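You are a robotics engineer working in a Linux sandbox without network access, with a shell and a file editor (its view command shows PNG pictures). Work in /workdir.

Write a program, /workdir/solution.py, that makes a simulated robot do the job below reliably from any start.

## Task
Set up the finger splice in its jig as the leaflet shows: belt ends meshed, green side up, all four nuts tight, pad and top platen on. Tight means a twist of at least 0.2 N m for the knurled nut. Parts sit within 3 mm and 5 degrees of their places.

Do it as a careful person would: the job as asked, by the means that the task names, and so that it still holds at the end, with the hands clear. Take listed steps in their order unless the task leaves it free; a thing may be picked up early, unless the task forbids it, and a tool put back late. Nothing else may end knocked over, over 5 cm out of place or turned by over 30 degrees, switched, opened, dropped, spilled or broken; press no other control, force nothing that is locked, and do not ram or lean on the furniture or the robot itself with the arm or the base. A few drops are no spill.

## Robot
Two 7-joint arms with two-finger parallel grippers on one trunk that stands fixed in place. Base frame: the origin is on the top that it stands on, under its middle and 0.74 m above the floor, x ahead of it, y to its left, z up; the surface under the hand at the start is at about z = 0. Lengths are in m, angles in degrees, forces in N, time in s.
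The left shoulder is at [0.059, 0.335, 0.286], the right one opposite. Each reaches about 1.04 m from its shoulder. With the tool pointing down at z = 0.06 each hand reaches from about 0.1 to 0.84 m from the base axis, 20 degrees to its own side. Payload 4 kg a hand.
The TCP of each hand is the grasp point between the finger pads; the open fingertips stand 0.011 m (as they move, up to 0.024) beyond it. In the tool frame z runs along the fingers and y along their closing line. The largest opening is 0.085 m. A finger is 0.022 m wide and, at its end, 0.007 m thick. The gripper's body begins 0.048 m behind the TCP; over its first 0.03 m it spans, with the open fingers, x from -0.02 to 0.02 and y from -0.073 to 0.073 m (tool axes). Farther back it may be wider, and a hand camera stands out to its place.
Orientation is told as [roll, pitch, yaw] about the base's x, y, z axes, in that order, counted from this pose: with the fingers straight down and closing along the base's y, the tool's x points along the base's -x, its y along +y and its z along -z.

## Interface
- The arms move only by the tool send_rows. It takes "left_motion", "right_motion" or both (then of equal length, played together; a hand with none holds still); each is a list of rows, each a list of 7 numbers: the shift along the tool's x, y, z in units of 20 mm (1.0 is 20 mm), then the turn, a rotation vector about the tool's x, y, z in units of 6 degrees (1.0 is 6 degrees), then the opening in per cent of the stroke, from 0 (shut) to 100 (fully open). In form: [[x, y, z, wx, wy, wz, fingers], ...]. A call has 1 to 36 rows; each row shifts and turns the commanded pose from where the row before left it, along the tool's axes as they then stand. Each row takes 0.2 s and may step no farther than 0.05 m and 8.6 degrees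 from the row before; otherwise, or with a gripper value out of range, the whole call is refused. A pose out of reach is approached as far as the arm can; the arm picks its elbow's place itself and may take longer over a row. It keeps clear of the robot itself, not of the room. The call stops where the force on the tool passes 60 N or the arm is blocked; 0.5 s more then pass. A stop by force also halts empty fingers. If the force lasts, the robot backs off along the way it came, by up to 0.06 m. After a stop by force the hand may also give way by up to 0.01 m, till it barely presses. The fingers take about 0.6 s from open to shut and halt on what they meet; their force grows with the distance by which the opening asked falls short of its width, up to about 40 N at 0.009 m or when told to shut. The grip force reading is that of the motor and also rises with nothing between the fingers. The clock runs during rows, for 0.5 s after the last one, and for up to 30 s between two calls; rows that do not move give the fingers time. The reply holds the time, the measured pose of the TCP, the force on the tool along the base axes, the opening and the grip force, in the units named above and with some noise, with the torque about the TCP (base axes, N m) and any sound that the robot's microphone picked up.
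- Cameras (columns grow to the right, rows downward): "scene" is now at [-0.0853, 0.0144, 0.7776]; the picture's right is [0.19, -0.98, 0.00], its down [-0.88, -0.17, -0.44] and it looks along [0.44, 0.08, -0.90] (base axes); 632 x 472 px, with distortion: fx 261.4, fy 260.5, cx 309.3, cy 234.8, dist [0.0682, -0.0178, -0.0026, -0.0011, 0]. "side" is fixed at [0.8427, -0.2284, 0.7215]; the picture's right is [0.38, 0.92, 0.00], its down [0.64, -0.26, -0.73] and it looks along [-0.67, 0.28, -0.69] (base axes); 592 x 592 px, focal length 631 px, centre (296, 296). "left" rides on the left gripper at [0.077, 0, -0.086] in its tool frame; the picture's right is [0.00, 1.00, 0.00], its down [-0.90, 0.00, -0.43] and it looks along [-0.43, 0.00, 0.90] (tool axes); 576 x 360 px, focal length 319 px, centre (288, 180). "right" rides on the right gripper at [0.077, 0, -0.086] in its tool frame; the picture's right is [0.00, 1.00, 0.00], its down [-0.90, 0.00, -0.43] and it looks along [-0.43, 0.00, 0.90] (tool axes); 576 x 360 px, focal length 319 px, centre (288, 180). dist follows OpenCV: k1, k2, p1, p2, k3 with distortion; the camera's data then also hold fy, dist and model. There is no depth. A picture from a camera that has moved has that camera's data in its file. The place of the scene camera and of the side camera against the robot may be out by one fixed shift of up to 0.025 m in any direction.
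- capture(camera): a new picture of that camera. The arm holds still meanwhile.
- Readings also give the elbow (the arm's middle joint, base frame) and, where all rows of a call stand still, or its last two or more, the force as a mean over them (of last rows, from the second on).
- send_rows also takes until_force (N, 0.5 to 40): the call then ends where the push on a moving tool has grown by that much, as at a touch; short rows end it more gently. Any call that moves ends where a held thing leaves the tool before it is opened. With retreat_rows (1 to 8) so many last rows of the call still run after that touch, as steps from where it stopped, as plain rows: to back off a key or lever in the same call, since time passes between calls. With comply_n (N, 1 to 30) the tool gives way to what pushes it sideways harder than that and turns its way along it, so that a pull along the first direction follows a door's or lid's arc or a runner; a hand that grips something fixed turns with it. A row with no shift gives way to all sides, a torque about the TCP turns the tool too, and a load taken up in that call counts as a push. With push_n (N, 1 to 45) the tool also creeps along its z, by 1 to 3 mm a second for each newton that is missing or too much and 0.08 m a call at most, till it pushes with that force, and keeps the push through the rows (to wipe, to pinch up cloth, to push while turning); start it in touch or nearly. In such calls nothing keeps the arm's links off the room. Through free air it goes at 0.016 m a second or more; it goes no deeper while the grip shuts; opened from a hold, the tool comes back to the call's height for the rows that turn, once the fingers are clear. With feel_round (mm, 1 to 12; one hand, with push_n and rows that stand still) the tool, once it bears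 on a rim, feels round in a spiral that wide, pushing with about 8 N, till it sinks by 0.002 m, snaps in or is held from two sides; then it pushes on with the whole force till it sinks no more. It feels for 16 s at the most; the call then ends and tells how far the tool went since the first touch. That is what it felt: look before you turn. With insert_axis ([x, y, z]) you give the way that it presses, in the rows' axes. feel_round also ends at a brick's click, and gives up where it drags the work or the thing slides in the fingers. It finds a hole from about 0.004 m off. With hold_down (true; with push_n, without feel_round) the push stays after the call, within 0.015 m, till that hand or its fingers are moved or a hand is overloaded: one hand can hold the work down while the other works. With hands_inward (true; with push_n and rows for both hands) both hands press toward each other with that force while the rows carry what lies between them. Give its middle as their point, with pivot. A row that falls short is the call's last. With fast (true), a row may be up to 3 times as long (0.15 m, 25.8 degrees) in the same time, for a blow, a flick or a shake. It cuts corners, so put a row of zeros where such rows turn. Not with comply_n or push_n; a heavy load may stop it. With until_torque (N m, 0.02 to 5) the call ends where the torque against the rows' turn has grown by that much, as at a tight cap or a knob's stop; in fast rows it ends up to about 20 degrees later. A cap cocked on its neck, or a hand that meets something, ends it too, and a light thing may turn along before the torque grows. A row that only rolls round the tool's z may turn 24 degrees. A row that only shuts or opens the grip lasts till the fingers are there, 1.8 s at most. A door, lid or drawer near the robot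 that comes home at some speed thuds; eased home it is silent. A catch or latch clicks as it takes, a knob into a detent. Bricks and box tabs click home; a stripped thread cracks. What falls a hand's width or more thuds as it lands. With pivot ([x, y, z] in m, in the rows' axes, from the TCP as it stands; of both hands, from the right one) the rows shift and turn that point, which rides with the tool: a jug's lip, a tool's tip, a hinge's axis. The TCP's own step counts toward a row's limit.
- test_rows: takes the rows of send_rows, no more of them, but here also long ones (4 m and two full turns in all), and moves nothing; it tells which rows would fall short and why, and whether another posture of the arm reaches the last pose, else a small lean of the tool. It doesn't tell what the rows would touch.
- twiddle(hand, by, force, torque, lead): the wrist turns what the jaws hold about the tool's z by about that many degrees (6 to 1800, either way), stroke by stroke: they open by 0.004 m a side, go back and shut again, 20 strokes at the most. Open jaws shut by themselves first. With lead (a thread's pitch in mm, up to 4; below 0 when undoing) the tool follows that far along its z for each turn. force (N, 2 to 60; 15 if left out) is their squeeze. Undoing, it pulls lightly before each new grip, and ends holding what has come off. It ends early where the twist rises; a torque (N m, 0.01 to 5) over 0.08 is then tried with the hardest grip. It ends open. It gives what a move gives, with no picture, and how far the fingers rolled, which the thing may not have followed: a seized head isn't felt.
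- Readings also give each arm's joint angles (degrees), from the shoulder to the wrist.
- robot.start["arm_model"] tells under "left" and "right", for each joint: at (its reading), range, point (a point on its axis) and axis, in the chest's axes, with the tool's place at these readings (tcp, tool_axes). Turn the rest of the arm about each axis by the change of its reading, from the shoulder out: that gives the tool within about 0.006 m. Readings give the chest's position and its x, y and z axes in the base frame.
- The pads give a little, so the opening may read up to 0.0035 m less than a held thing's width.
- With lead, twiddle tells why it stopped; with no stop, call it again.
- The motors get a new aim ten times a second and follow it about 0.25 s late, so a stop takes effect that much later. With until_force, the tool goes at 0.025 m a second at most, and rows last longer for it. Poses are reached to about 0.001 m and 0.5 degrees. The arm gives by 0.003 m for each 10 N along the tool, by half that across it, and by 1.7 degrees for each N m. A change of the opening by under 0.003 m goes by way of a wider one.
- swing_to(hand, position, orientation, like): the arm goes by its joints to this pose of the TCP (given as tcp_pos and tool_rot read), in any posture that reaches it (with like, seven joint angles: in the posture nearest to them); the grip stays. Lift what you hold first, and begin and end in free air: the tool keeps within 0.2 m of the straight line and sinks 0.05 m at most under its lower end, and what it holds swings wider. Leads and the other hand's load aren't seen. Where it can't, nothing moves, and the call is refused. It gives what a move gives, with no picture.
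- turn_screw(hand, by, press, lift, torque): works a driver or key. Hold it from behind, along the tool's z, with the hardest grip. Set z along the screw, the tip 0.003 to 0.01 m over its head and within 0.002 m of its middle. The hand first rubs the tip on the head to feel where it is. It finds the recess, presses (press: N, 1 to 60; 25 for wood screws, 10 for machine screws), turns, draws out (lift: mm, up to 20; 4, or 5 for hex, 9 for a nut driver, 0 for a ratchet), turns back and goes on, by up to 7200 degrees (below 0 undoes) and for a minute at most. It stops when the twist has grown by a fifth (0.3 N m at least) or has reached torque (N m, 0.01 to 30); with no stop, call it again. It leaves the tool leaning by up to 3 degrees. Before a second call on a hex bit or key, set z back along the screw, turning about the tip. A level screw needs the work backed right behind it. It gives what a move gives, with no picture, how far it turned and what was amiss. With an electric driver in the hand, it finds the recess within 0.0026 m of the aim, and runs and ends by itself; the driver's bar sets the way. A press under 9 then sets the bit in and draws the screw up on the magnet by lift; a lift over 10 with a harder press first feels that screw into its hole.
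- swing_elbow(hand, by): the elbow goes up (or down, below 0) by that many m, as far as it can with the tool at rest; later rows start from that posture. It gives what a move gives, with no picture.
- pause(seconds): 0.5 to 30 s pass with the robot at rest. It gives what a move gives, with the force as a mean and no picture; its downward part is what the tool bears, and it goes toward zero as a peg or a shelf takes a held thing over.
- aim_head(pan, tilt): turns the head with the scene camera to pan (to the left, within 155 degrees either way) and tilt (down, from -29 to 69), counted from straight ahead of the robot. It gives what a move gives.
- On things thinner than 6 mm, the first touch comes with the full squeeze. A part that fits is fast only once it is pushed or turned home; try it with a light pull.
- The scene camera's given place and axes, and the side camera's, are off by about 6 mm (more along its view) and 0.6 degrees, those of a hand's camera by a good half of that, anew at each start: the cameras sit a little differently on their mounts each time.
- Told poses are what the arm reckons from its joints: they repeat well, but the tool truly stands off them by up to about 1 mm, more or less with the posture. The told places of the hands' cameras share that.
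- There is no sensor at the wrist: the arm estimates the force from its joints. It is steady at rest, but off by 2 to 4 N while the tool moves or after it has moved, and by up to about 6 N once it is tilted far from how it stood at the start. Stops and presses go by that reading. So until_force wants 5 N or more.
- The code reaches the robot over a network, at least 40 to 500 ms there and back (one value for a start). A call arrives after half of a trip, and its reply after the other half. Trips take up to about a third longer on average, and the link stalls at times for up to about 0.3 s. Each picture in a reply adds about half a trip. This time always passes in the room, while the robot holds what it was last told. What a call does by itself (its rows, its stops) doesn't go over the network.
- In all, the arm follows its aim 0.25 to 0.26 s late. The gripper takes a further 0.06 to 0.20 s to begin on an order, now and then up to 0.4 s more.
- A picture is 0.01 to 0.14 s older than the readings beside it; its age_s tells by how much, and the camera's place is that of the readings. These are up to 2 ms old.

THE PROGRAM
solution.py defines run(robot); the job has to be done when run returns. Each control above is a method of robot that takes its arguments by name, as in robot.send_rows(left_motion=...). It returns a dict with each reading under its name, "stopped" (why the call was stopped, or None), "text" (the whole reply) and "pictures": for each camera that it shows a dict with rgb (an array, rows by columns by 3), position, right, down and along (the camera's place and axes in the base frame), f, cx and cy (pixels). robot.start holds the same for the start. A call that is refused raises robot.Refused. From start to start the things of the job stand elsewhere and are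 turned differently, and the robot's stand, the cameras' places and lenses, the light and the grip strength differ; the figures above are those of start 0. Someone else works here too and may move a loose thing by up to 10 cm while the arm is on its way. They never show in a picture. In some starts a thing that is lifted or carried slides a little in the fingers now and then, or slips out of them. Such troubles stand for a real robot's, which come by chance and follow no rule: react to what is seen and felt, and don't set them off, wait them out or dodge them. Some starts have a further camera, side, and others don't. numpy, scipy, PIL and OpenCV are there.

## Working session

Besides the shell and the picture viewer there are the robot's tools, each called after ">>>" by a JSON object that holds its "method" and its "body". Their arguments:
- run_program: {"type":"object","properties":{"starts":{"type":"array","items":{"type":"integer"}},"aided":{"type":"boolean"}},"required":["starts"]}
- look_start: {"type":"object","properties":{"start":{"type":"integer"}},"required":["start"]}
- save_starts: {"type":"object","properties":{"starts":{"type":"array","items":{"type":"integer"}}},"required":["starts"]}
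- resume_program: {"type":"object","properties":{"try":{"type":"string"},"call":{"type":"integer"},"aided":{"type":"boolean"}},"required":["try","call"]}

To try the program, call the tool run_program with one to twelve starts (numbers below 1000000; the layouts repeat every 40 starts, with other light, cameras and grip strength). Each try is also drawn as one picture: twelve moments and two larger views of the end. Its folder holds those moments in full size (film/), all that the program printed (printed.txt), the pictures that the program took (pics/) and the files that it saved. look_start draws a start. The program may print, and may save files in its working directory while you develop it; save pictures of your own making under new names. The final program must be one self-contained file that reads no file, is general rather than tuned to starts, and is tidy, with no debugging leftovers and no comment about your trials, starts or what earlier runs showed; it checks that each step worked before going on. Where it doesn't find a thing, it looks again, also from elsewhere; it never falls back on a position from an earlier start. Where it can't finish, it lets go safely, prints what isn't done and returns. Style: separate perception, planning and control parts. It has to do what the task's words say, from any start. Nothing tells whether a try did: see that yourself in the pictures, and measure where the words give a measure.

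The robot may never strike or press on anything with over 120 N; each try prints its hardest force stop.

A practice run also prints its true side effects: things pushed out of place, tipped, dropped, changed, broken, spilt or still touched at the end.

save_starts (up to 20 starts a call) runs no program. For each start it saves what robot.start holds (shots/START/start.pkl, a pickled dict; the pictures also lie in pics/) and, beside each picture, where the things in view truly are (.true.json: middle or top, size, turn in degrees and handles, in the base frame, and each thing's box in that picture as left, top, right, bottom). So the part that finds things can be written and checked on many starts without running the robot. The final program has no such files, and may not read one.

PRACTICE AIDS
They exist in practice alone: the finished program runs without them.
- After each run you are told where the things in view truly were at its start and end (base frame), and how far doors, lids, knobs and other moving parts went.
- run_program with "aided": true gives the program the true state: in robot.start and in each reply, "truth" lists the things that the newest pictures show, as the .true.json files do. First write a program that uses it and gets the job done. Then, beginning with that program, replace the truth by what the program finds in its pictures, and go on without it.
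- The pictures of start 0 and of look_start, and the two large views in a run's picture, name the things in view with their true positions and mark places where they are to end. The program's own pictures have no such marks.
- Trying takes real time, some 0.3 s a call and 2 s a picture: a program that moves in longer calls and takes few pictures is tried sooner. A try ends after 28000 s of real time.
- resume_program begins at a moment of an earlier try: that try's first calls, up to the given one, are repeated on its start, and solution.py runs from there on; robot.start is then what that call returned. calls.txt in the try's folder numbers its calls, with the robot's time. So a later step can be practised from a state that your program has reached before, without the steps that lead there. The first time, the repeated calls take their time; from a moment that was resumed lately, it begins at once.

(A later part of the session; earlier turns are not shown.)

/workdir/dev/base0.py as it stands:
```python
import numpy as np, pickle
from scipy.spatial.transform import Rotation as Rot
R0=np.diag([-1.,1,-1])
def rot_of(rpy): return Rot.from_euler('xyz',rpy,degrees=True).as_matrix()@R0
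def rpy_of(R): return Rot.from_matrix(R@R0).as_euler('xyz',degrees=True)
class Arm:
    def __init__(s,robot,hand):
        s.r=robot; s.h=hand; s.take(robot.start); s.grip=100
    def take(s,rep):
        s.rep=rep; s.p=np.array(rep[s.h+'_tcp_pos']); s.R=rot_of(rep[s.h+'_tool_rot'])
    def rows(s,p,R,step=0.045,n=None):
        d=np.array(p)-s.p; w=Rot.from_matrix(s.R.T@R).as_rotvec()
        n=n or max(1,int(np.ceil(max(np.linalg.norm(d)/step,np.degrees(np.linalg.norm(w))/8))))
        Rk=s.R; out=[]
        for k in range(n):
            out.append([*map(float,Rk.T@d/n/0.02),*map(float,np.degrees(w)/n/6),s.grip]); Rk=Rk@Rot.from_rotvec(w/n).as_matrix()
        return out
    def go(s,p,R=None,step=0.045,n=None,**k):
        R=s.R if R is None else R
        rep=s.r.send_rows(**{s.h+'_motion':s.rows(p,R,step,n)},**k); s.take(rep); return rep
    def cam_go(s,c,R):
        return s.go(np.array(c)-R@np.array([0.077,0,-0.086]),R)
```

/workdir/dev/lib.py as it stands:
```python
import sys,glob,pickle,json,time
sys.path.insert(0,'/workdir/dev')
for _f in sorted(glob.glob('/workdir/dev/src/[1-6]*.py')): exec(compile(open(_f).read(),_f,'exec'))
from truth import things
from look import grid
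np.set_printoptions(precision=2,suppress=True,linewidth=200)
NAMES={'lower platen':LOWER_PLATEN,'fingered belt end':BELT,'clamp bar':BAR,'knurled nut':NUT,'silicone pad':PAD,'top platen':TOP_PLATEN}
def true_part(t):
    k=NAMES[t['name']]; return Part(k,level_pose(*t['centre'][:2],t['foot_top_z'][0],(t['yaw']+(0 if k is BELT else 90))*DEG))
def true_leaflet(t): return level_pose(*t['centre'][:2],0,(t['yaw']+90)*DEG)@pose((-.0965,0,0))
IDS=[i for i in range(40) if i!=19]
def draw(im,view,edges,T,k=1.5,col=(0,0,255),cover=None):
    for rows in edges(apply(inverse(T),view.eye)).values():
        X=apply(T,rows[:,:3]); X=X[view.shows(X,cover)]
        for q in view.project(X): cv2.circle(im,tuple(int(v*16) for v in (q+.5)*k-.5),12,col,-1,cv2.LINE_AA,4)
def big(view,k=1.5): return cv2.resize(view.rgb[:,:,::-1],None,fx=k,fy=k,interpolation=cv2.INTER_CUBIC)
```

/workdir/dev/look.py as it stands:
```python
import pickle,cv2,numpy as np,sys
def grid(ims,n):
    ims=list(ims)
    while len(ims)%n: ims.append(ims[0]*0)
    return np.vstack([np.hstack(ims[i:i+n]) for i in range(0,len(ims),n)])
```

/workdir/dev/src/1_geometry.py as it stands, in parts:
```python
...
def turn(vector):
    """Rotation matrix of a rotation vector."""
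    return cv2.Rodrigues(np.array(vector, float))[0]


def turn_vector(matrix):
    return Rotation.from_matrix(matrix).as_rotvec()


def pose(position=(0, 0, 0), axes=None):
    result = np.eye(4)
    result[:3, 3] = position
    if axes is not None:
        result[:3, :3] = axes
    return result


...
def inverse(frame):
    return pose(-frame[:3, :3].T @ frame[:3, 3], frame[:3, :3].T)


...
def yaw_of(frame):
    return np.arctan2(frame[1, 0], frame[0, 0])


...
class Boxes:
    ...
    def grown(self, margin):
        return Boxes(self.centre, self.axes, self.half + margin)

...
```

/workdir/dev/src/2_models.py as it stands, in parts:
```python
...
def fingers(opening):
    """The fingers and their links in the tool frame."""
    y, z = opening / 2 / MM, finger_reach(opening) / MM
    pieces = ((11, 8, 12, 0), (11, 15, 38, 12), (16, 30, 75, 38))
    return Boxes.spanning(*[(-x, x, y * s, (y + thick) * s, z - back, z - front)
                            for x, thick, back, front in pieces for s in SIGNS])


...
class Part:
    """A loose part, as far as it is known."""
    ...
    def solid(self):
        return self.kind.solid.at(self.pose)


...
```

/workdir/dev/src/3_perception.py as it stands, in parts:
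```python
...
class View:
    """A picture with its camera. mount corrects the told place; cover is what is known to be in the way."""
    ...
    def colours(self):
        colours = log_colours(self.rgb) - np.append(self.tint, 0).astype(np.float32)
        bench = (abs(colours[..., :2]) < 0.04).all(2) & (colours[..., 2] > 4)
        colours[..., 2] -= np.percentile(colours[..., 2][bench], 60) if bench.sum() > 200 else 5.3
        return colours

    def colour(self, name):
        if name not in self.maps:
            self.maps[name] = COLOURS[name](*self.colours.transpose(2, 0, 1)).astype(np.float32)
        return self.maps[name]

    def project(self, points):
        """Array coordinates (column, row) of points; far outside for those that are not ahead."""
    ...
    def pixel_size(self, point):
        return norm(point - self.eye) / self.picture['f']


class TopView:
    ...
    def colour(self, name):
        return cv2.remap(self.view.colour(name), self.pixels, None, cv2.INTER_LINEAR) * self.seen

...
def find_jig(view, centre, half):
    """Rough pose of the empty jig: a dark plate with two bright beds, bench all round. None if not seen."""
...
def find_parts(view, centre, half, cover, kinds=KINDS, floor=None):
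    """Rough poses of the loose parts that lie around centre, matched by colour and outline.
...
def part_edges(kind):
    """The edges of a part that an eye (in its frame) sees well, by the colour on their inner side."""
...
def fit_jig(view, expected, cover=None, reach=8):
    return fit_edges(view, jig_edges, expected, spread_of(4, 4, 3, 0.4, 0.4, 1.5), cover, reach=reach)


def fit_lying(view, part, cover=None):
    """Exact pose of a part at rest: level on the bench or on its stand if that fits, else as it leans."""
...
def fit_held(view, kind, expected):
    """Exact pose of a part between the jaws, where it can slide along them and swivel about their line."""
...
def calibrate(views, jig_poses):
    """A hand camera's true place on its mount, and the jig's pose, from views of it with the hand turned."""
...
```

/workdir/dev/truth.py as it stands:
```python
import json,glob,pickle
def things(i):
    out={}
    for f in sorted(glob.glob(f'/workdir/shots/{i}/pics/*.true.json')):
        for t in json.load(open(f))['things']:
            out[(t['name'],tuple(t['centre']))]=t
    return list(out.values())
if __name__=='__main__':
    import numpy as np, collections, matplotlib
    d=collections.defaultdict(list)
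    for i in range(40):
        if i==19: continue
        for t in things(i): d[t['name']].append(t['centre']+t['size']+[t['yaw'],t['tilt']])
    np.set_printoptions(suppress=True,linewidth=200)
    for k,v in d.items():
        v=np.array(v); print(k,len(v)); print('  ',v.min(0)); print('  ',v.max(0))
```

```bash
cd /workdir/dev; cat > t_nut.py <<'E'
from lib import *
ims=[]
for i,c in ((4,(.42,.27)),(7,(.46,.07)),(8,(.44,.49)),(10,(.29,-.18)),(10,(.5,.45)),(21,(.56,.25)),(37,(1.01,.12)),(12,(.46,.28))):
    s=pickle.load(open(f'/workdir/shots/{i}/start.pkl','rb')); v=View(s['pictures']['scene'])
    u,w=v.project(np.array([*c,.01])).astype(int); sl=np.s_[w-15:w+15,u-15:u+15]
    y=v.colour('yellow')[sl]; k=np.unravel_index(y.argmax(),y.shape); print(i,y.max(),y.sum(),v.colours[sl][k],(.026/v.pixel_size(np.array([*c,0])))**2*.785)
    ims.append(cv2.resize(np.vstack([v.rgb[sl][:,:,::-1],np.dstack([y*255]*3).astype('u1')]),None,fx=5,fy=5,interpolation=cv2.INTER_NEAREST))
cv2.imwrite('a.png',np.hstack(ims))
E
python3 t_nut.py
cat > t_fit.py <<'E'
from lib import *
from base0 import rot_of
P=pickle.load(open('/workdir/runs/006_start0/pics.pkl','rb'))
def tool(p): return pose(p['tcp'],rot_of(p['rot']))
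def cover(p): return fingers(p['w']).grown(2*MM).at(tool(p))
def show(T): return np.r_[T[:3,3]*1000,turn_vector(T[:3,:3]@turn(-UP*yaw_of(T)))[:2]/DEG,yaw_of(T)/DEG]
for ids in ((0,3,5),(1,4,6),(2,4,6),(0,2,4)):
    V=[View(P[i],cover=cover(P[i])) for i in ids]; t0=time.time(); j=find_jig(V[0],(.255,-.03),.04); t1=time.time()
    F=[fit_jig(v,j,reach=10) for v in V]; m,J=calibrate(V,[f.pose for f in F])
    print([(round(f.share,2),f.count) for f in F],m[:3,3]*1000,turn_vector(m[:3,:3])/DEG,show(J),np.diff([t0,t1,time.time()]))
tint=V[0].tint
Q=pickle.load(open('/workdir/runs/008_start0/pics.pkl','rb')); ims=[]
for n,kind in enumerate((LOWER_PLATEN,BELT,BELT,BAR,NUT)):
    h=Q[6*n]; v=View(h,tint,m,cover(h)); t0=time.time()
    F=find_parts(v,h['tcp'],.15,JIG.at(J)); t1=time.time(); part=min([f for f in F if f.kind is kind],key=lambda f:norm(f.pose[:2,3]-h['tcp'][:2]))
    f=fit_lying(v,part); print(kind.name,[x.kind.name for x in F],show(part.pose),'hover',show(f.pose),round(f.share,2),np.diff([t0,t1,time.time()]))
    h=Q[6*n+1]; v=View(h,tint,m,cover(h)); f=fit_lying(v,Part(kind,f.pose)); print('   at',show(f.pose),round(f.share,2))
    G=inverse(tool(h))@f.pose; G[1,3]=0
    for k in (2,3,4):
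        h=Q[6*n+k]; v=View(h,tint,m,cover(h)); g=fit_held(v,kind,tool(h)@G); print('   ',h['tag'],show(inverse(tool(h)@G)@g.pose),round(g.share,2),g.count,end='')
        if k>2:
            cv=kind.solid.grown(2*MM).at(g.pose); fj=fit_jig(v,J,cv); print('  jig',show(inverse(J)@fj.pose),round(fj.share,2),fj.count,' rel',show(inverse(fj.pose)@g.pose),end='')
            if k==3: im=big(v); draw(im,v,part_edges(kind),g.pose); draw(im,v,jig_edges,fj.pose,col=(255,0,0),cover=cv); ims.append(im)
        print()
cv2.imwrite('b.png',grid(ims[:1]+ims[2:],2))
E
python3 t_fit.py
```

```text
4 1.0 12.70733 [ 0.16 -0.58 -0.36] 32.0760713965132
7 1.0 23.90313 [ 0.16 -0.6  -0.48] 37.27737717796354
8 1.0 17.878769 [ 0.16 -0.69 -0.36] 30.153559242904095
10 1.0 19.390854 [ 0.13 -0.59 -0.24] 36.85478801754948
10 1.0 30.183216 [ 0.2  -0.68 -0.5 ] 25.508838783547596
21 1.0 5.5020742 [ 0.29 -0.77 -0.66] 28.964005354051164
37 1.0 8.682332 [ 0.19 -0.67 -0.5 ] 23.23815116089534
12 1.0 15.951435 [ 0.14 -0.54 -0.35] 30.786412080581982
[(np.float64(1.0), 218), (np.float64(0.95), 251), (np.float64(0.95), 268)] [-1.61 -2.91  1.01] [-0.07 -0.13 -0.02] [270.07 -19.76   0.     0.     0.    90.66] [0.82 0.27]
[(np.float64(0.99), 230), (np.float64(0.96), 264), (np.float64(0.98), 284)] [-1.78 -2.71  1.08] [-0.01 -0.13 -0.01] [270.05 -19.68   0.     0.     0.    90.63] [0.87 0.26]
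[(np.float64(0.99), 268), (np.float64(0.96), 264), (np.float64(0.63), 178)] [-0.8   0.43  2.48] [-0.06 -0.04 -0.17] [268.79 -23.23   0.     0.     0.    90.83] [0.8  0.22]
[(np.float64(1.0), 218), (np.float64(0.99), 268), (np.float64(0.96), 264)] [-1.54 -2.56  1.02] [ 0.02 -0.14 -0.02] [270.14 -19.76   0.     0.     0.    90.67] [0.91 0.26]
lower platen ['lower platen', 'nut'] [128.33  27.33   0.     0.     0.    54.  ] hover [129.17  28.53   0.05  -0.01   0.01  54.05] 1.0 [1.03 0.05]
   at [128.8   28.43   0.1   -0.03   0.01  54.07] 1.0
    held [-0.22  0.05 -0.14  0.01  0.08  0.21] 0.99 109
    above [-0.14 -0.19 -0.12  0.07  0.36  0.15] 1.0 110  jig [-0.17  0.03  0.21  0.05  0.07  0.  ] 1.0 161  rel [ 0.24  0.8  52.98 -0.54 -0.21 90.55]
    in [-0.16 -0.25  0.28  0.    0.25  0.14] 0.87 96  jig [-0.07  0.01  0.55  0.01  0.07  0.02] 1.0 82  rel [ 0.16 -0.31  9.74 -0.29 -0.08 90.53]
belt end ['belt end', 'belt end'] [217.92 270.97  14.     0.     0.   -90.  ] hover [217.83 270.1   14.05   0.    -0.   -89.38] 0.96 [3.62 0.09]
   at [217.88 270.2   14.13  -0.01  -0.01 -89.36] 0.98
    held [-0.99  0.36 -0.31  0.13 -0.15 -0.89] 0.95 94
    above [-1.13  0.01 -0.18 -0.03  0.1  -0.84] 1.0 99  jig [-0.24 -0.34 -0.14 -0.11 -0.05 -0.02] 1.0 108  rel [ 60.99   0.49  29.45   0.14   0.17 179.55]
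    in [-0.63 -0.2   0.25 -0.04  0.22 -0.89] 0.98 96  jig [-0.45 -0.46  0.02 -0.11 -0.07 -0.02] 1.0 104  rel [ 61.33   0.29  21.15   0.25  -0.04 179.6 ]
belt end ['belt end', 'clamp bar'] [292.13 270.14  14.     0.     0.   -90.  ] hover [291.83 269.98  14.05   0.    -0.   -89.4 ] 0.97 [2.48 0.08]
   at [291.78 269.88  14.14  -0.01  -0.01 -89.43] 0.96
    held [-1.04 -0.46 -0.52  0.05 -0.16  0.55] 0.98 97
    above [-0.36 -0.19 -2.16 -0.05 -3.94  0.02] 0.81 80  jig [ 0.07  0.71  0.03 -0.15  0.12 -0.01] 1.0 106  rel [-61.42  -0.37  28.24   0.15  -3.77   0.62]
    in [-0.97 -0.31 -0.71 -0.04 -2.38  0.25] 0.75 74  jig [ 0.14  0.84 -0.09 -0.15  0.12 -0.01] 1.0 107  rel [-61.67  -0.35  26.99   0.03  -2.01   0.56]
clamp bar ['clamp bar', 'nut'] [429.5  302.94   0.     0.     0.   156.  ] hover [427.88 303.93   0.    -0.01  -0.02 157.26] 1.0 [0.8  0.03]
   at [428.7  303.75   0.04  -0.02  -0.04 157.18] 1.0
    held [ 1.23 -0.26 -0.12  0.    0.02 -1.56] 1.0 82
    above [ 1.01 -0.32  0.34  0.    0.1  -1.66] 1.0 83  jig [-0.1   0.8   0.22 -0.13  0.04  0.01] 0.59 52  rel [-77.66   1.1   43.8   -0.1    0.56  89.94]
    in [ 1.09 -0.22 -0.01  0.02 -0.2  -1.64] 0.78 65  jig [-0.13  0.77  0.13 -0.17  0.08  0.05] 0.75 45  rel [-77.37   0.27  25.08   0.23   0.35  89.91]
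nut ['nut', 'pad', 'top platen'] [ 354.26 -251.31    0.      0.      0.      0.  ] hover [ 352.35 -250.94    0.     -0.     -0.      0.  ] 0.89 [0.92 0.02]
   at [ 352.73 -251.09    0.     -0.      0.     -0.  ] 0.82
    held [-0.84  0.35  0.04 -0.01  0.34 -0.  ] 0.94 34
    above [-0.35  0.39  0.01 -0.01  0.2  -0.  ] 0.92 33  jig [-0.35  0.9   0.31 -0.06  0.01 -0.01] 0.66 86  rel [-76.42 -36.27  44.15   0.17  -0.   -90.65]
    touch [-1.57  0.33 -0.01 -0.01  0.54 -0.  ] 0.94 34  jig [-0.43  0.97  0.04 -0.04  0.01  0.01] 0.64 74  rel [-78.15 -34.79  39.72   0.58   0.1  -90.68]
```

View /workdir/dev/a.png

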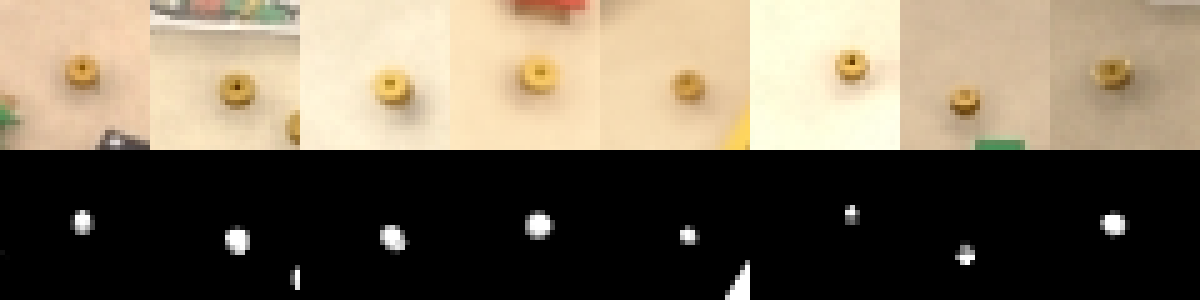

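```bash
cd /workdir/dev; ls -la . src; cat src/1_geometry.py
```

```text
.:
total 8080
drwxr-xr-x 3 agent agent    4096 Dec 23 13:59 .
drwxr-xr-x 7 agent agent    4096 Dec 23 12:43 ..
-rw-r--r-- 1 agent agent   95264 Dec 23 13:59 a.png
-rw-r--r-- 1 agent agent 1865650 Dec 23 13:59 b.png
-rw-r--r-- 1 agent agent    1124 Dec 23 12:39 base0.py
-rw-r--r-- 1 agent agent    2128 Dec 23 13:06 base1.py
-rw-r--r-- 1 agent agent    2806 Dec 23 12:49 cams.pkl
-rw-r--r-- 1 agent agent    2084 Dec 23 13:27 col.py
-rw-r--r-- 1 agent agent    6440 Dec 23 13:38 jigs.pkl
-rw-r--r-- 1 agent agent    1990 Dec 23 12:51 kin0.py
-rw-r--r-- 1 agent agent    1079 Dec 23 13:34 lib.py
-rw-r--r-- 1 agent agent     187 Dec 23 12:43 look.py
-rw-r--r-- 1 agent agent 3814260 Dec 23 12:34 m1.png
-rw-r--r-- 1 agent agent 2393248 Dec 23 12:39 m2.png
-rw-r--r-- 1 agent agent    3775 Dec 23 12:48 measure.py
-rw-r--r-- 1 agent agent     653 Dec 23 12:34 mont.py
-rw-r--r-- 1 agent agent     340 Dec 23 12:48 ov.py
-rw-r--r-- 1 agent agent    2040 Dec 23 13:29 ov2.py
drwxr-xr-x 2 agent agent    4096 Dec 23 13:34 src
-rw-r--r-- 1 agent agent    1308 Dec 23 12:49 sweep.py
-rw-r--r-- 1 agent agent     680 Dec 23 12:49 sweep2.py
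-rw-r--r-- 1 agent agent    1929 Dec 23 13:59 t_fit.py
-rw-r--r-- 1 agent agent     668 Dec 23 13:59 t_nut.py
-rw-r--r-- 1 agent agent    1321 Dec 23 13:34 t_scene.py
-rw-r--r-- 1 agent agent     663 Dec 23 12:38 truth.py

src:
total 48
drwxr-xr-x 2 agent agent  4096 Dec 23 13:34 .
drwxr-xr-x 3 agent agent  4096 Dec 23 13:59 ..
-rw-r--r-- 1 agent agent  5712 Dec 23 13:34 1_geometry.py
-rw-r--r-- 1 agent agent  6880 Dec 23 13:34 2_models.py
-rw-r--r-- 1 agent agent 21251 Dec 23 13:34 3_perception.py
"""Sets up a finger splice in its jig, in the leaflet's order: lower platen, two meshed belt ends,
two clamp bars, four nuts, pad, top platen.

Parts of this file: geometry, models, perception, planning, control, the job.
Lengths are in m, angles in radians. A pose is a 4 x 4 matrix, in the base frame unless said otherwise.
"""
import itertools
import re
from dataclasses import dataclass, replace
from functools import cached_property, lru_cache

import cv2
import numpy as np
from scipy.ndimage import gaussian_filter1d, map_coordinates
from scipy.optimize import least_squares
from scipy.spatial.transform import Rotation

# ======================================================================================================
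# Geometry
# ======================================================================================================

MM = 1e-3
DEG = np.pi / 180
UP = np.array([0.0, 0.0, 1.0])
POINTING_DOWN = np.diag([-1.0, 1.0, -1.0])
norm = np.linalg.norm


def turn(vector):
    """Rotation matrix of a rotation vector."""
    return cv2.Rodrigues(np.array(vector, float))[0]


def turn_vector(matrix):
    return Rotation.from_matrix(matrix).as_rotvec()


def pose(position=(0, 0, 0), axes=None):
    result = np.eye(4)
    result[:3, 3] = position
    if axes is not None:
        result[:3, :3] = axes
    return result


def level_pose(x, y, z, yaw):
    return pose((x, y, z), turn(UP * yaw))


def small_pose(values):
    """Pose from a shift and a rotation vector."""
    return pose(values[:3], turn(values[3:]))


def inverse(frame):
    return pose(-frame[:3, :3].T @ frame[:3, 3], frame[:3, :3].T)


def apply(frame, points):
    return np.asarray(points) @ frame[:3, :3].T + frame[:3, 3]


def shifted(frame, shift):
    return pose(frame[:3, 3] + shift, frame[:3, :3])


def yaw_of(frame):
    return np.arctan2(frame[1, 0], frame[0, 0])


def slope_of(frame):
    """Angle between a frame's z axis and the vertical line."""
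    return np.arccos(min(1.0, abs(frame[2, 2])))


def gap(a, b):
    """Distance and angle between two poses."""
    return norm(a[:3, 3] - b[:3, 3]), norm(turn_vector(a[:3, :3].T @ b[:3, :3]))


def wrapped(angle):
    return (angle + np.pi) % (2 * np.pi) - np.pi


def ramp(value, zero, one):
    return np.clip((value - zero) / (one - zero), 0, 1)


def line(start, end, step=45 * MM, angle=8 * DEG):
    """Poses on the straight way from start (left out) to end."""
    shift = end[:3, 3] - start[:3, 3]
    spin = turn_vector(end[:3, :3] @ start[:3, :3].T)
    count = max(1, int(np.ceil(max(norm(shift) / step, norm(spin) / angle))))
    return [pose(start[:3, 3] + shift * k, turn(spin * k) @ start[:3, :3])
            for k in np.arange(1, count + 1) / count]


class Boxes:
    """A set of oriented boxes."""

    def __init__(self, centre=(), axes=(), half=()):
        self.centre = np.reshape(centre, (-1, 3))
        self.axes = np.reshape(axes, (-1, 3, 3))
        self.half = np.reshape(half, (-1, 3))

    @classmethod
    def spanning(cls, *spans):
        """Upright boxes, each given in mm as (x from, x to, y from, y to, z from, z to)."""
        spans = np.reshape(spans, (-1, 3, 2)) * MM
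        return cls(spans.mean(2), [np.eye(3)] * len(spans), abs(spans[..., 1] - spans[..., 0]) / 2)

    @classmethod
    def rod(cls, start, end, radius):
        along = (end - start) / norm(end - start)
        across = np.cross(along, np.eye(3)[np.argmin(abs(along))])
        across /= norm(across)
        axes = np.column_stack([across, np.cross(along, across), along])
        return cls((start + end) / 2, axes, (radius, radius, norm(end - start) / 2 + radius / 2))

    def __add__(self, other):
        return Boxes(np.vstack([self.centre, other.centre]), np.vstack([self.axes, other.axes]),
                     np.vstack([self.half, other.half]))

    def at(self, *frames):
        """A copy of the set in each of these frames."""
        frames = np.array(frames)
        centre = np.einsum('fij,bj->fbi', frames[:, :3, :3], self.centre) + frames[:, None, :3, 3]
        axes = frames[:, None, :3, :3] @ self.axes
        return Boxes(centre, axes, np.tile(self.half, (len(frames), 1)))

    def grown(self, margin):
        return Boxes(self.centre, self.axes, self.half + margin)

    def lowest(self):
        return (self.centre[:, 2] - (abs(self.axes[:, 2]) * self.half).sum(1)).min()

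    def hide(self, eye, points):
        """For each point, whether a box lies between it and the eye."""
        hidden = np.zeros(len(points), bool)
        for centre, axes, half in zip(self.centre, self.axes, self.half):
            start, way = (eye - centre) @ axes, (points - eye) @ axes + 1e-12
            near, far = (-half * np.sign(way) - start) / way, (half * np.sign(way) - start) / way
            hidden |= np.maximum(near.max(1), 0) < np.minimum(far.min(1), 1)
        return hidden

    def touch(self, other):
        """Whether any box overlaps one of the other set (separating axes)."""
        reach = [(abs(boxes.axes) * boxes.half[:, None]).sum(2) for boxes in (self, other)]
        near = abs(self.centre[:, None] - other.centre) < reach[0][:, None] + reach[1]
        i, j = np.nonzero(near.all(2))
        if not len(i):
            return False
        a, b = self.axes[i].transpose(0, 2, 1), other.axes[j].transpose(0, 2, 1)
        tests = np.concatenate([a, b, np.cross(a[:, :, None], b[:, None]).reshape(-1, 9, 3)], 1)
        size = sum((abs(tests @ boxes.axes[k]) * boxes.half[k][:, None]).sum(2)
                   for boxes, k in ((self, i), (other, j)))
        apart = abs(np.einsum('ptx,px->pt', tests, self.centre[i] - other.centre[j]))
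        return bool((apart <= size + 1e-9).all(1).any())
```

```bash
cd /workdir/dev; cat src/2_models.py
```

```text
# ======================================================================================================
# Models of the parts, the jig and the gripper
# ======================================================================================================

def rectangle(length, width):
    return np.array([(-1, -1), (1, -1), (1, 1), (-1, 1)]) * (length, width) * MM / 2


def circle(radius, count):
    angles = np.arange(count) * 2 * np.pi / count
    return radius * np.column_stack([np.cos(angles), np.sin(angles)])


@dataclass(frozen=True, eq=False)
class Kind:
    """A kind of part. Its frame lies under its middle, x along its length; the jaws close along y."""
    name: str
    colour: str
    outline: np.ndarray             # counter-clockwise
    height: float
    width: float
    solid: Boxes
    holes: tuple = ()               # their places along x
    bore: float = 7.2 * MM
    waist: float = 0.0              # height at which the outline begins
    sides_alike: bool = True        # whether the sides have the colour of the top
    symmetry: int = 2               # turns about z that look alike; 0 for a round part
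    stand: float = 0.0              # height of the stand that it is kept on
    tip_height: float = 2 * MM      # of the fingertips over its foot when it is held
    grip_places: tuple = (0.0,)     # along x, the best first
    squeeze: float = 1.0            # share of the full grip


PLATE_GRIPS = (0.0, 12 * MM, -12 * MM, 24 * MM, -24 * MM)
KNOB = Boxes.spanning((-12, 12, -12, 12, 12, 38))
LOWER_PLATEN = Kind('lower platen', 'brown', rectangle(86, 56), 10 * MM, 56 * MM,
                    Boxes.spanning((-43, 43, -28, 28, 0, 10)), (-32 * MM, 32 * MM), grip_places=PLATE_GRIPS)
BELT = Kind('belt end', 'green',
            np.array([(-79.5, -20), (79.5, -20), (39.8, -6.67), (79.5, 6.67), (39.8, 20), (-79.5, 20)]) * MM,
            5 * MM, 40 * MM, Boxes.spanning((-79.5, 79.5, -20, 20, 0, 5)), sides_alike=False, symmetry=1,
            stand=14 * MM, tip_height=0.4 * MM, grip_places=(22 * MM, 28 * MM, -62 * MM))
BAR = Kind('clamp bar', 'yellow', rectangle(96, 20), 10 * MM, 20 * MM,
           Boxes.spanning((-48, 48, -10, 10, 0, 10)), (-35 * MM, 35 * MM),
           grip_places=(0.0, 10 * MM, -10 * MM, 20 * MM, -20 * MM, 34 * MM, -34 * MM))
NUT = Kind('nut', 'yellow', circle(12.6 * MM, 24), 16 * MM, 25.3 * MM,
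           Boxes.spanning((-12, 12, -12, 12, 0, 16)), (0.0,), bore=6.4 * MM, waist=6 * MM, symmetry=0,
           tip_height=5 * MM)
PAD = Kind('pad', 'red', rectangle(86, 56), 5 * MM, 56 * MM, Boxes.spanning((-43, 43, -28, 28, 0, 5)),
           (-32 * MM, 32 * MM), stand=12 * MM, tip_height=0.4 * MM, grip_places=PLATE_GRIPS, squeeze=0.5)
TOP_PLATEN = Kind('top platen', 'metal', rectangle(86, 56), 12 * MM, 56 * MM,
                  Boxes.spanning((-43, 43, -28, 28, 0, 12)) + KNOB, (-32 * MM, 32 * MM), sides_alike=False,
                  grip_places=PLATE_GRIPS)
KINDS = (LOWER_PLATEN, BELT, BAR, NUT, PAD, TOP_PLATEN)

# The jig's frame lies under its middle, x along the belt.
SIGNS = (1, -1)
JIG_BASE = Boxes.spanning((-150, 150, -55, 55, 0, 10))
JIG_BEDS = Boxes.spanning(*[(52 * s, 104 * s, -45, 45, 10, 20) for s in SIGNS])
JIG_FITTINGS = Boxes.spanning(
    *[(52 * s, 104 * s, 20.6 * t, 27 * t, 20, 24) for s in SIGNS for t in SIGNS],       # channel walls
    *[(75 * s, 81 * s, 32 * t, 38 * t, 20, 41) for s in SIGNS for t in SIGNS],          # studs
    *[(-3, 3, 29 * t, 35 * t, 10, 49) for t in SIGNS],                                  # pins
    *[(142.3 * s, 150 * s, -12, 12, 10, 27) for s in SIGNS])                            # end stops
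JIG = JIG_BASE + JIG_BEDS + JIG_FITTINGS
PIN_TOP, STUD_TOP, STOP_TOP, BAR_TOP = 49 * MM, 41 * MM, 27 * MM, 35 * MM
THREAD_START = 39.5 * MM            # a nut's foot when it rests on a stud's chamfer
PITCH = 1 * MM

# The leaflet's frame lies under the middle of its lower edge; the sheet leans back along x.
SHEET = pose((0, 0, 3 * MM), turn((0, -62 * DEG, 0)))
LEAFLET = Boxes.spanning((0, 297, -210, 210, -40, 0)).at(SHEET) + Boxes.spanning((60, 195, -200, 200, 0, 110))
RACK = Boxes.spanning((-62, 62, -72, 72, 0, 6), (-47, -37, -72, 72, 6, 14), (29, 39, -72, 72, 6, 14))
PAD_STAND = Boxes.spanning((-50, 50, -18, 18, 0, 12))
TRUNK = Boxes.spanning((-48, 48, -48, 48, 0, 60), (-70, 55, -32, 32, 60, 135), (-110, 15, -22, 22, 135, 850))

FULL_OPENING = 85 * MM
CAMERA_PLACE = np.array([77, 0, -86]) * MM


def finger_reach(opening):
    """How far the fingertips stand beyond the TCP; they swing on a link."""
    return np.sqrt(0.0571 ** 2 - (opening / 2 - 0.0049) ** 2) - 0.0323


def fingers(opening):
    """The fingers and their links in the tool frame."""
    y, z = opening / 2 / MM, finger_reach(opening) / MM
    pieces = ((11, 8, 12, 0), (11, 15, 38, 12), (16, 30, 75, 38))
    return Boxes.spanning(*[(-x, x, y * s, (y + thick) * s, z - back, z - front)
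                            for x, thick, back, front in pieces for s in SIGNS])


def gripper(opening):
    body = Boxes.spanning((-20, 20, -73, 73, -78, -48), (-42, 42, -45, 45, -150, -70),
                          (40, 102, -47, 47, -128, -76))
    return fingers(opening) + body


@dataclass(eq=False)
class Part:
    """A loose part, as far as it is known."""
    kind: Kind
    pose: np.ndarray
    blur: float = 0.0               # how far off the pose may be

    @property
    def solid(self):
        return self.kind.solid.at(self.pose)


@dataclass(eq=False)
class Seat:
    """A part's place in the jig."""
    kind: Kind
    pose: np.ndarray                # in the jig's frame
    entry: float                    # height at which the part's foot first meets the jig
    filled: bool = False


def jig_seats():
    """All seats, in the leaflet's order."""
    across = 90 * DEG
    return [Seat(LOWER_PLATEN, level_pose(0, 0, 10 * MM, across), PIN_TOP),
            *[Seat(BELT, level_pose(60.5 * MM * s, 0, 20 * MM, np.pi * (s > 0)), STOP_TOP) for s in SIGNS],
            *[Seat(BAR, level_pose(78 * MM * s, 0, 25 * MM, across), STUD_TOP) for s in SIGNS],
            *[Seat(NUT, level_pose(78 * MM * s, 35 * MM * t, BAR_TOP, 0), STUD_TOP)
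              for s in SIGNS for t in SIGNS],
            Seat(PAD, level_pose(0, 0, 25 * MM, across), PIN_TOP),
            Seat(TOP_PLATEN, level_pose(0, 0, 30 * MM, across), PIN_TOP)]


def like_poses(kind, frame, round_steps=12):
    """The poses in which a part looks the same."""
    count = kind.symmetry or round_steps
    return [frame @ level_pose(0, 0, 0, 2 * np.pi * k / count) for k in range(count)]


def nearest_like(kind, frame, wanted):
    """The look-alike of frame that is turned most like wanted."""
    angle = yaw_of(inverse(frame) @ wanted)
    if kind.symmetry:
        step = 2 * np.pi / kind.symmetry
        angle = round(angle / step) * step
    return frame @ level_pose(0, 0, 0, angle)
```

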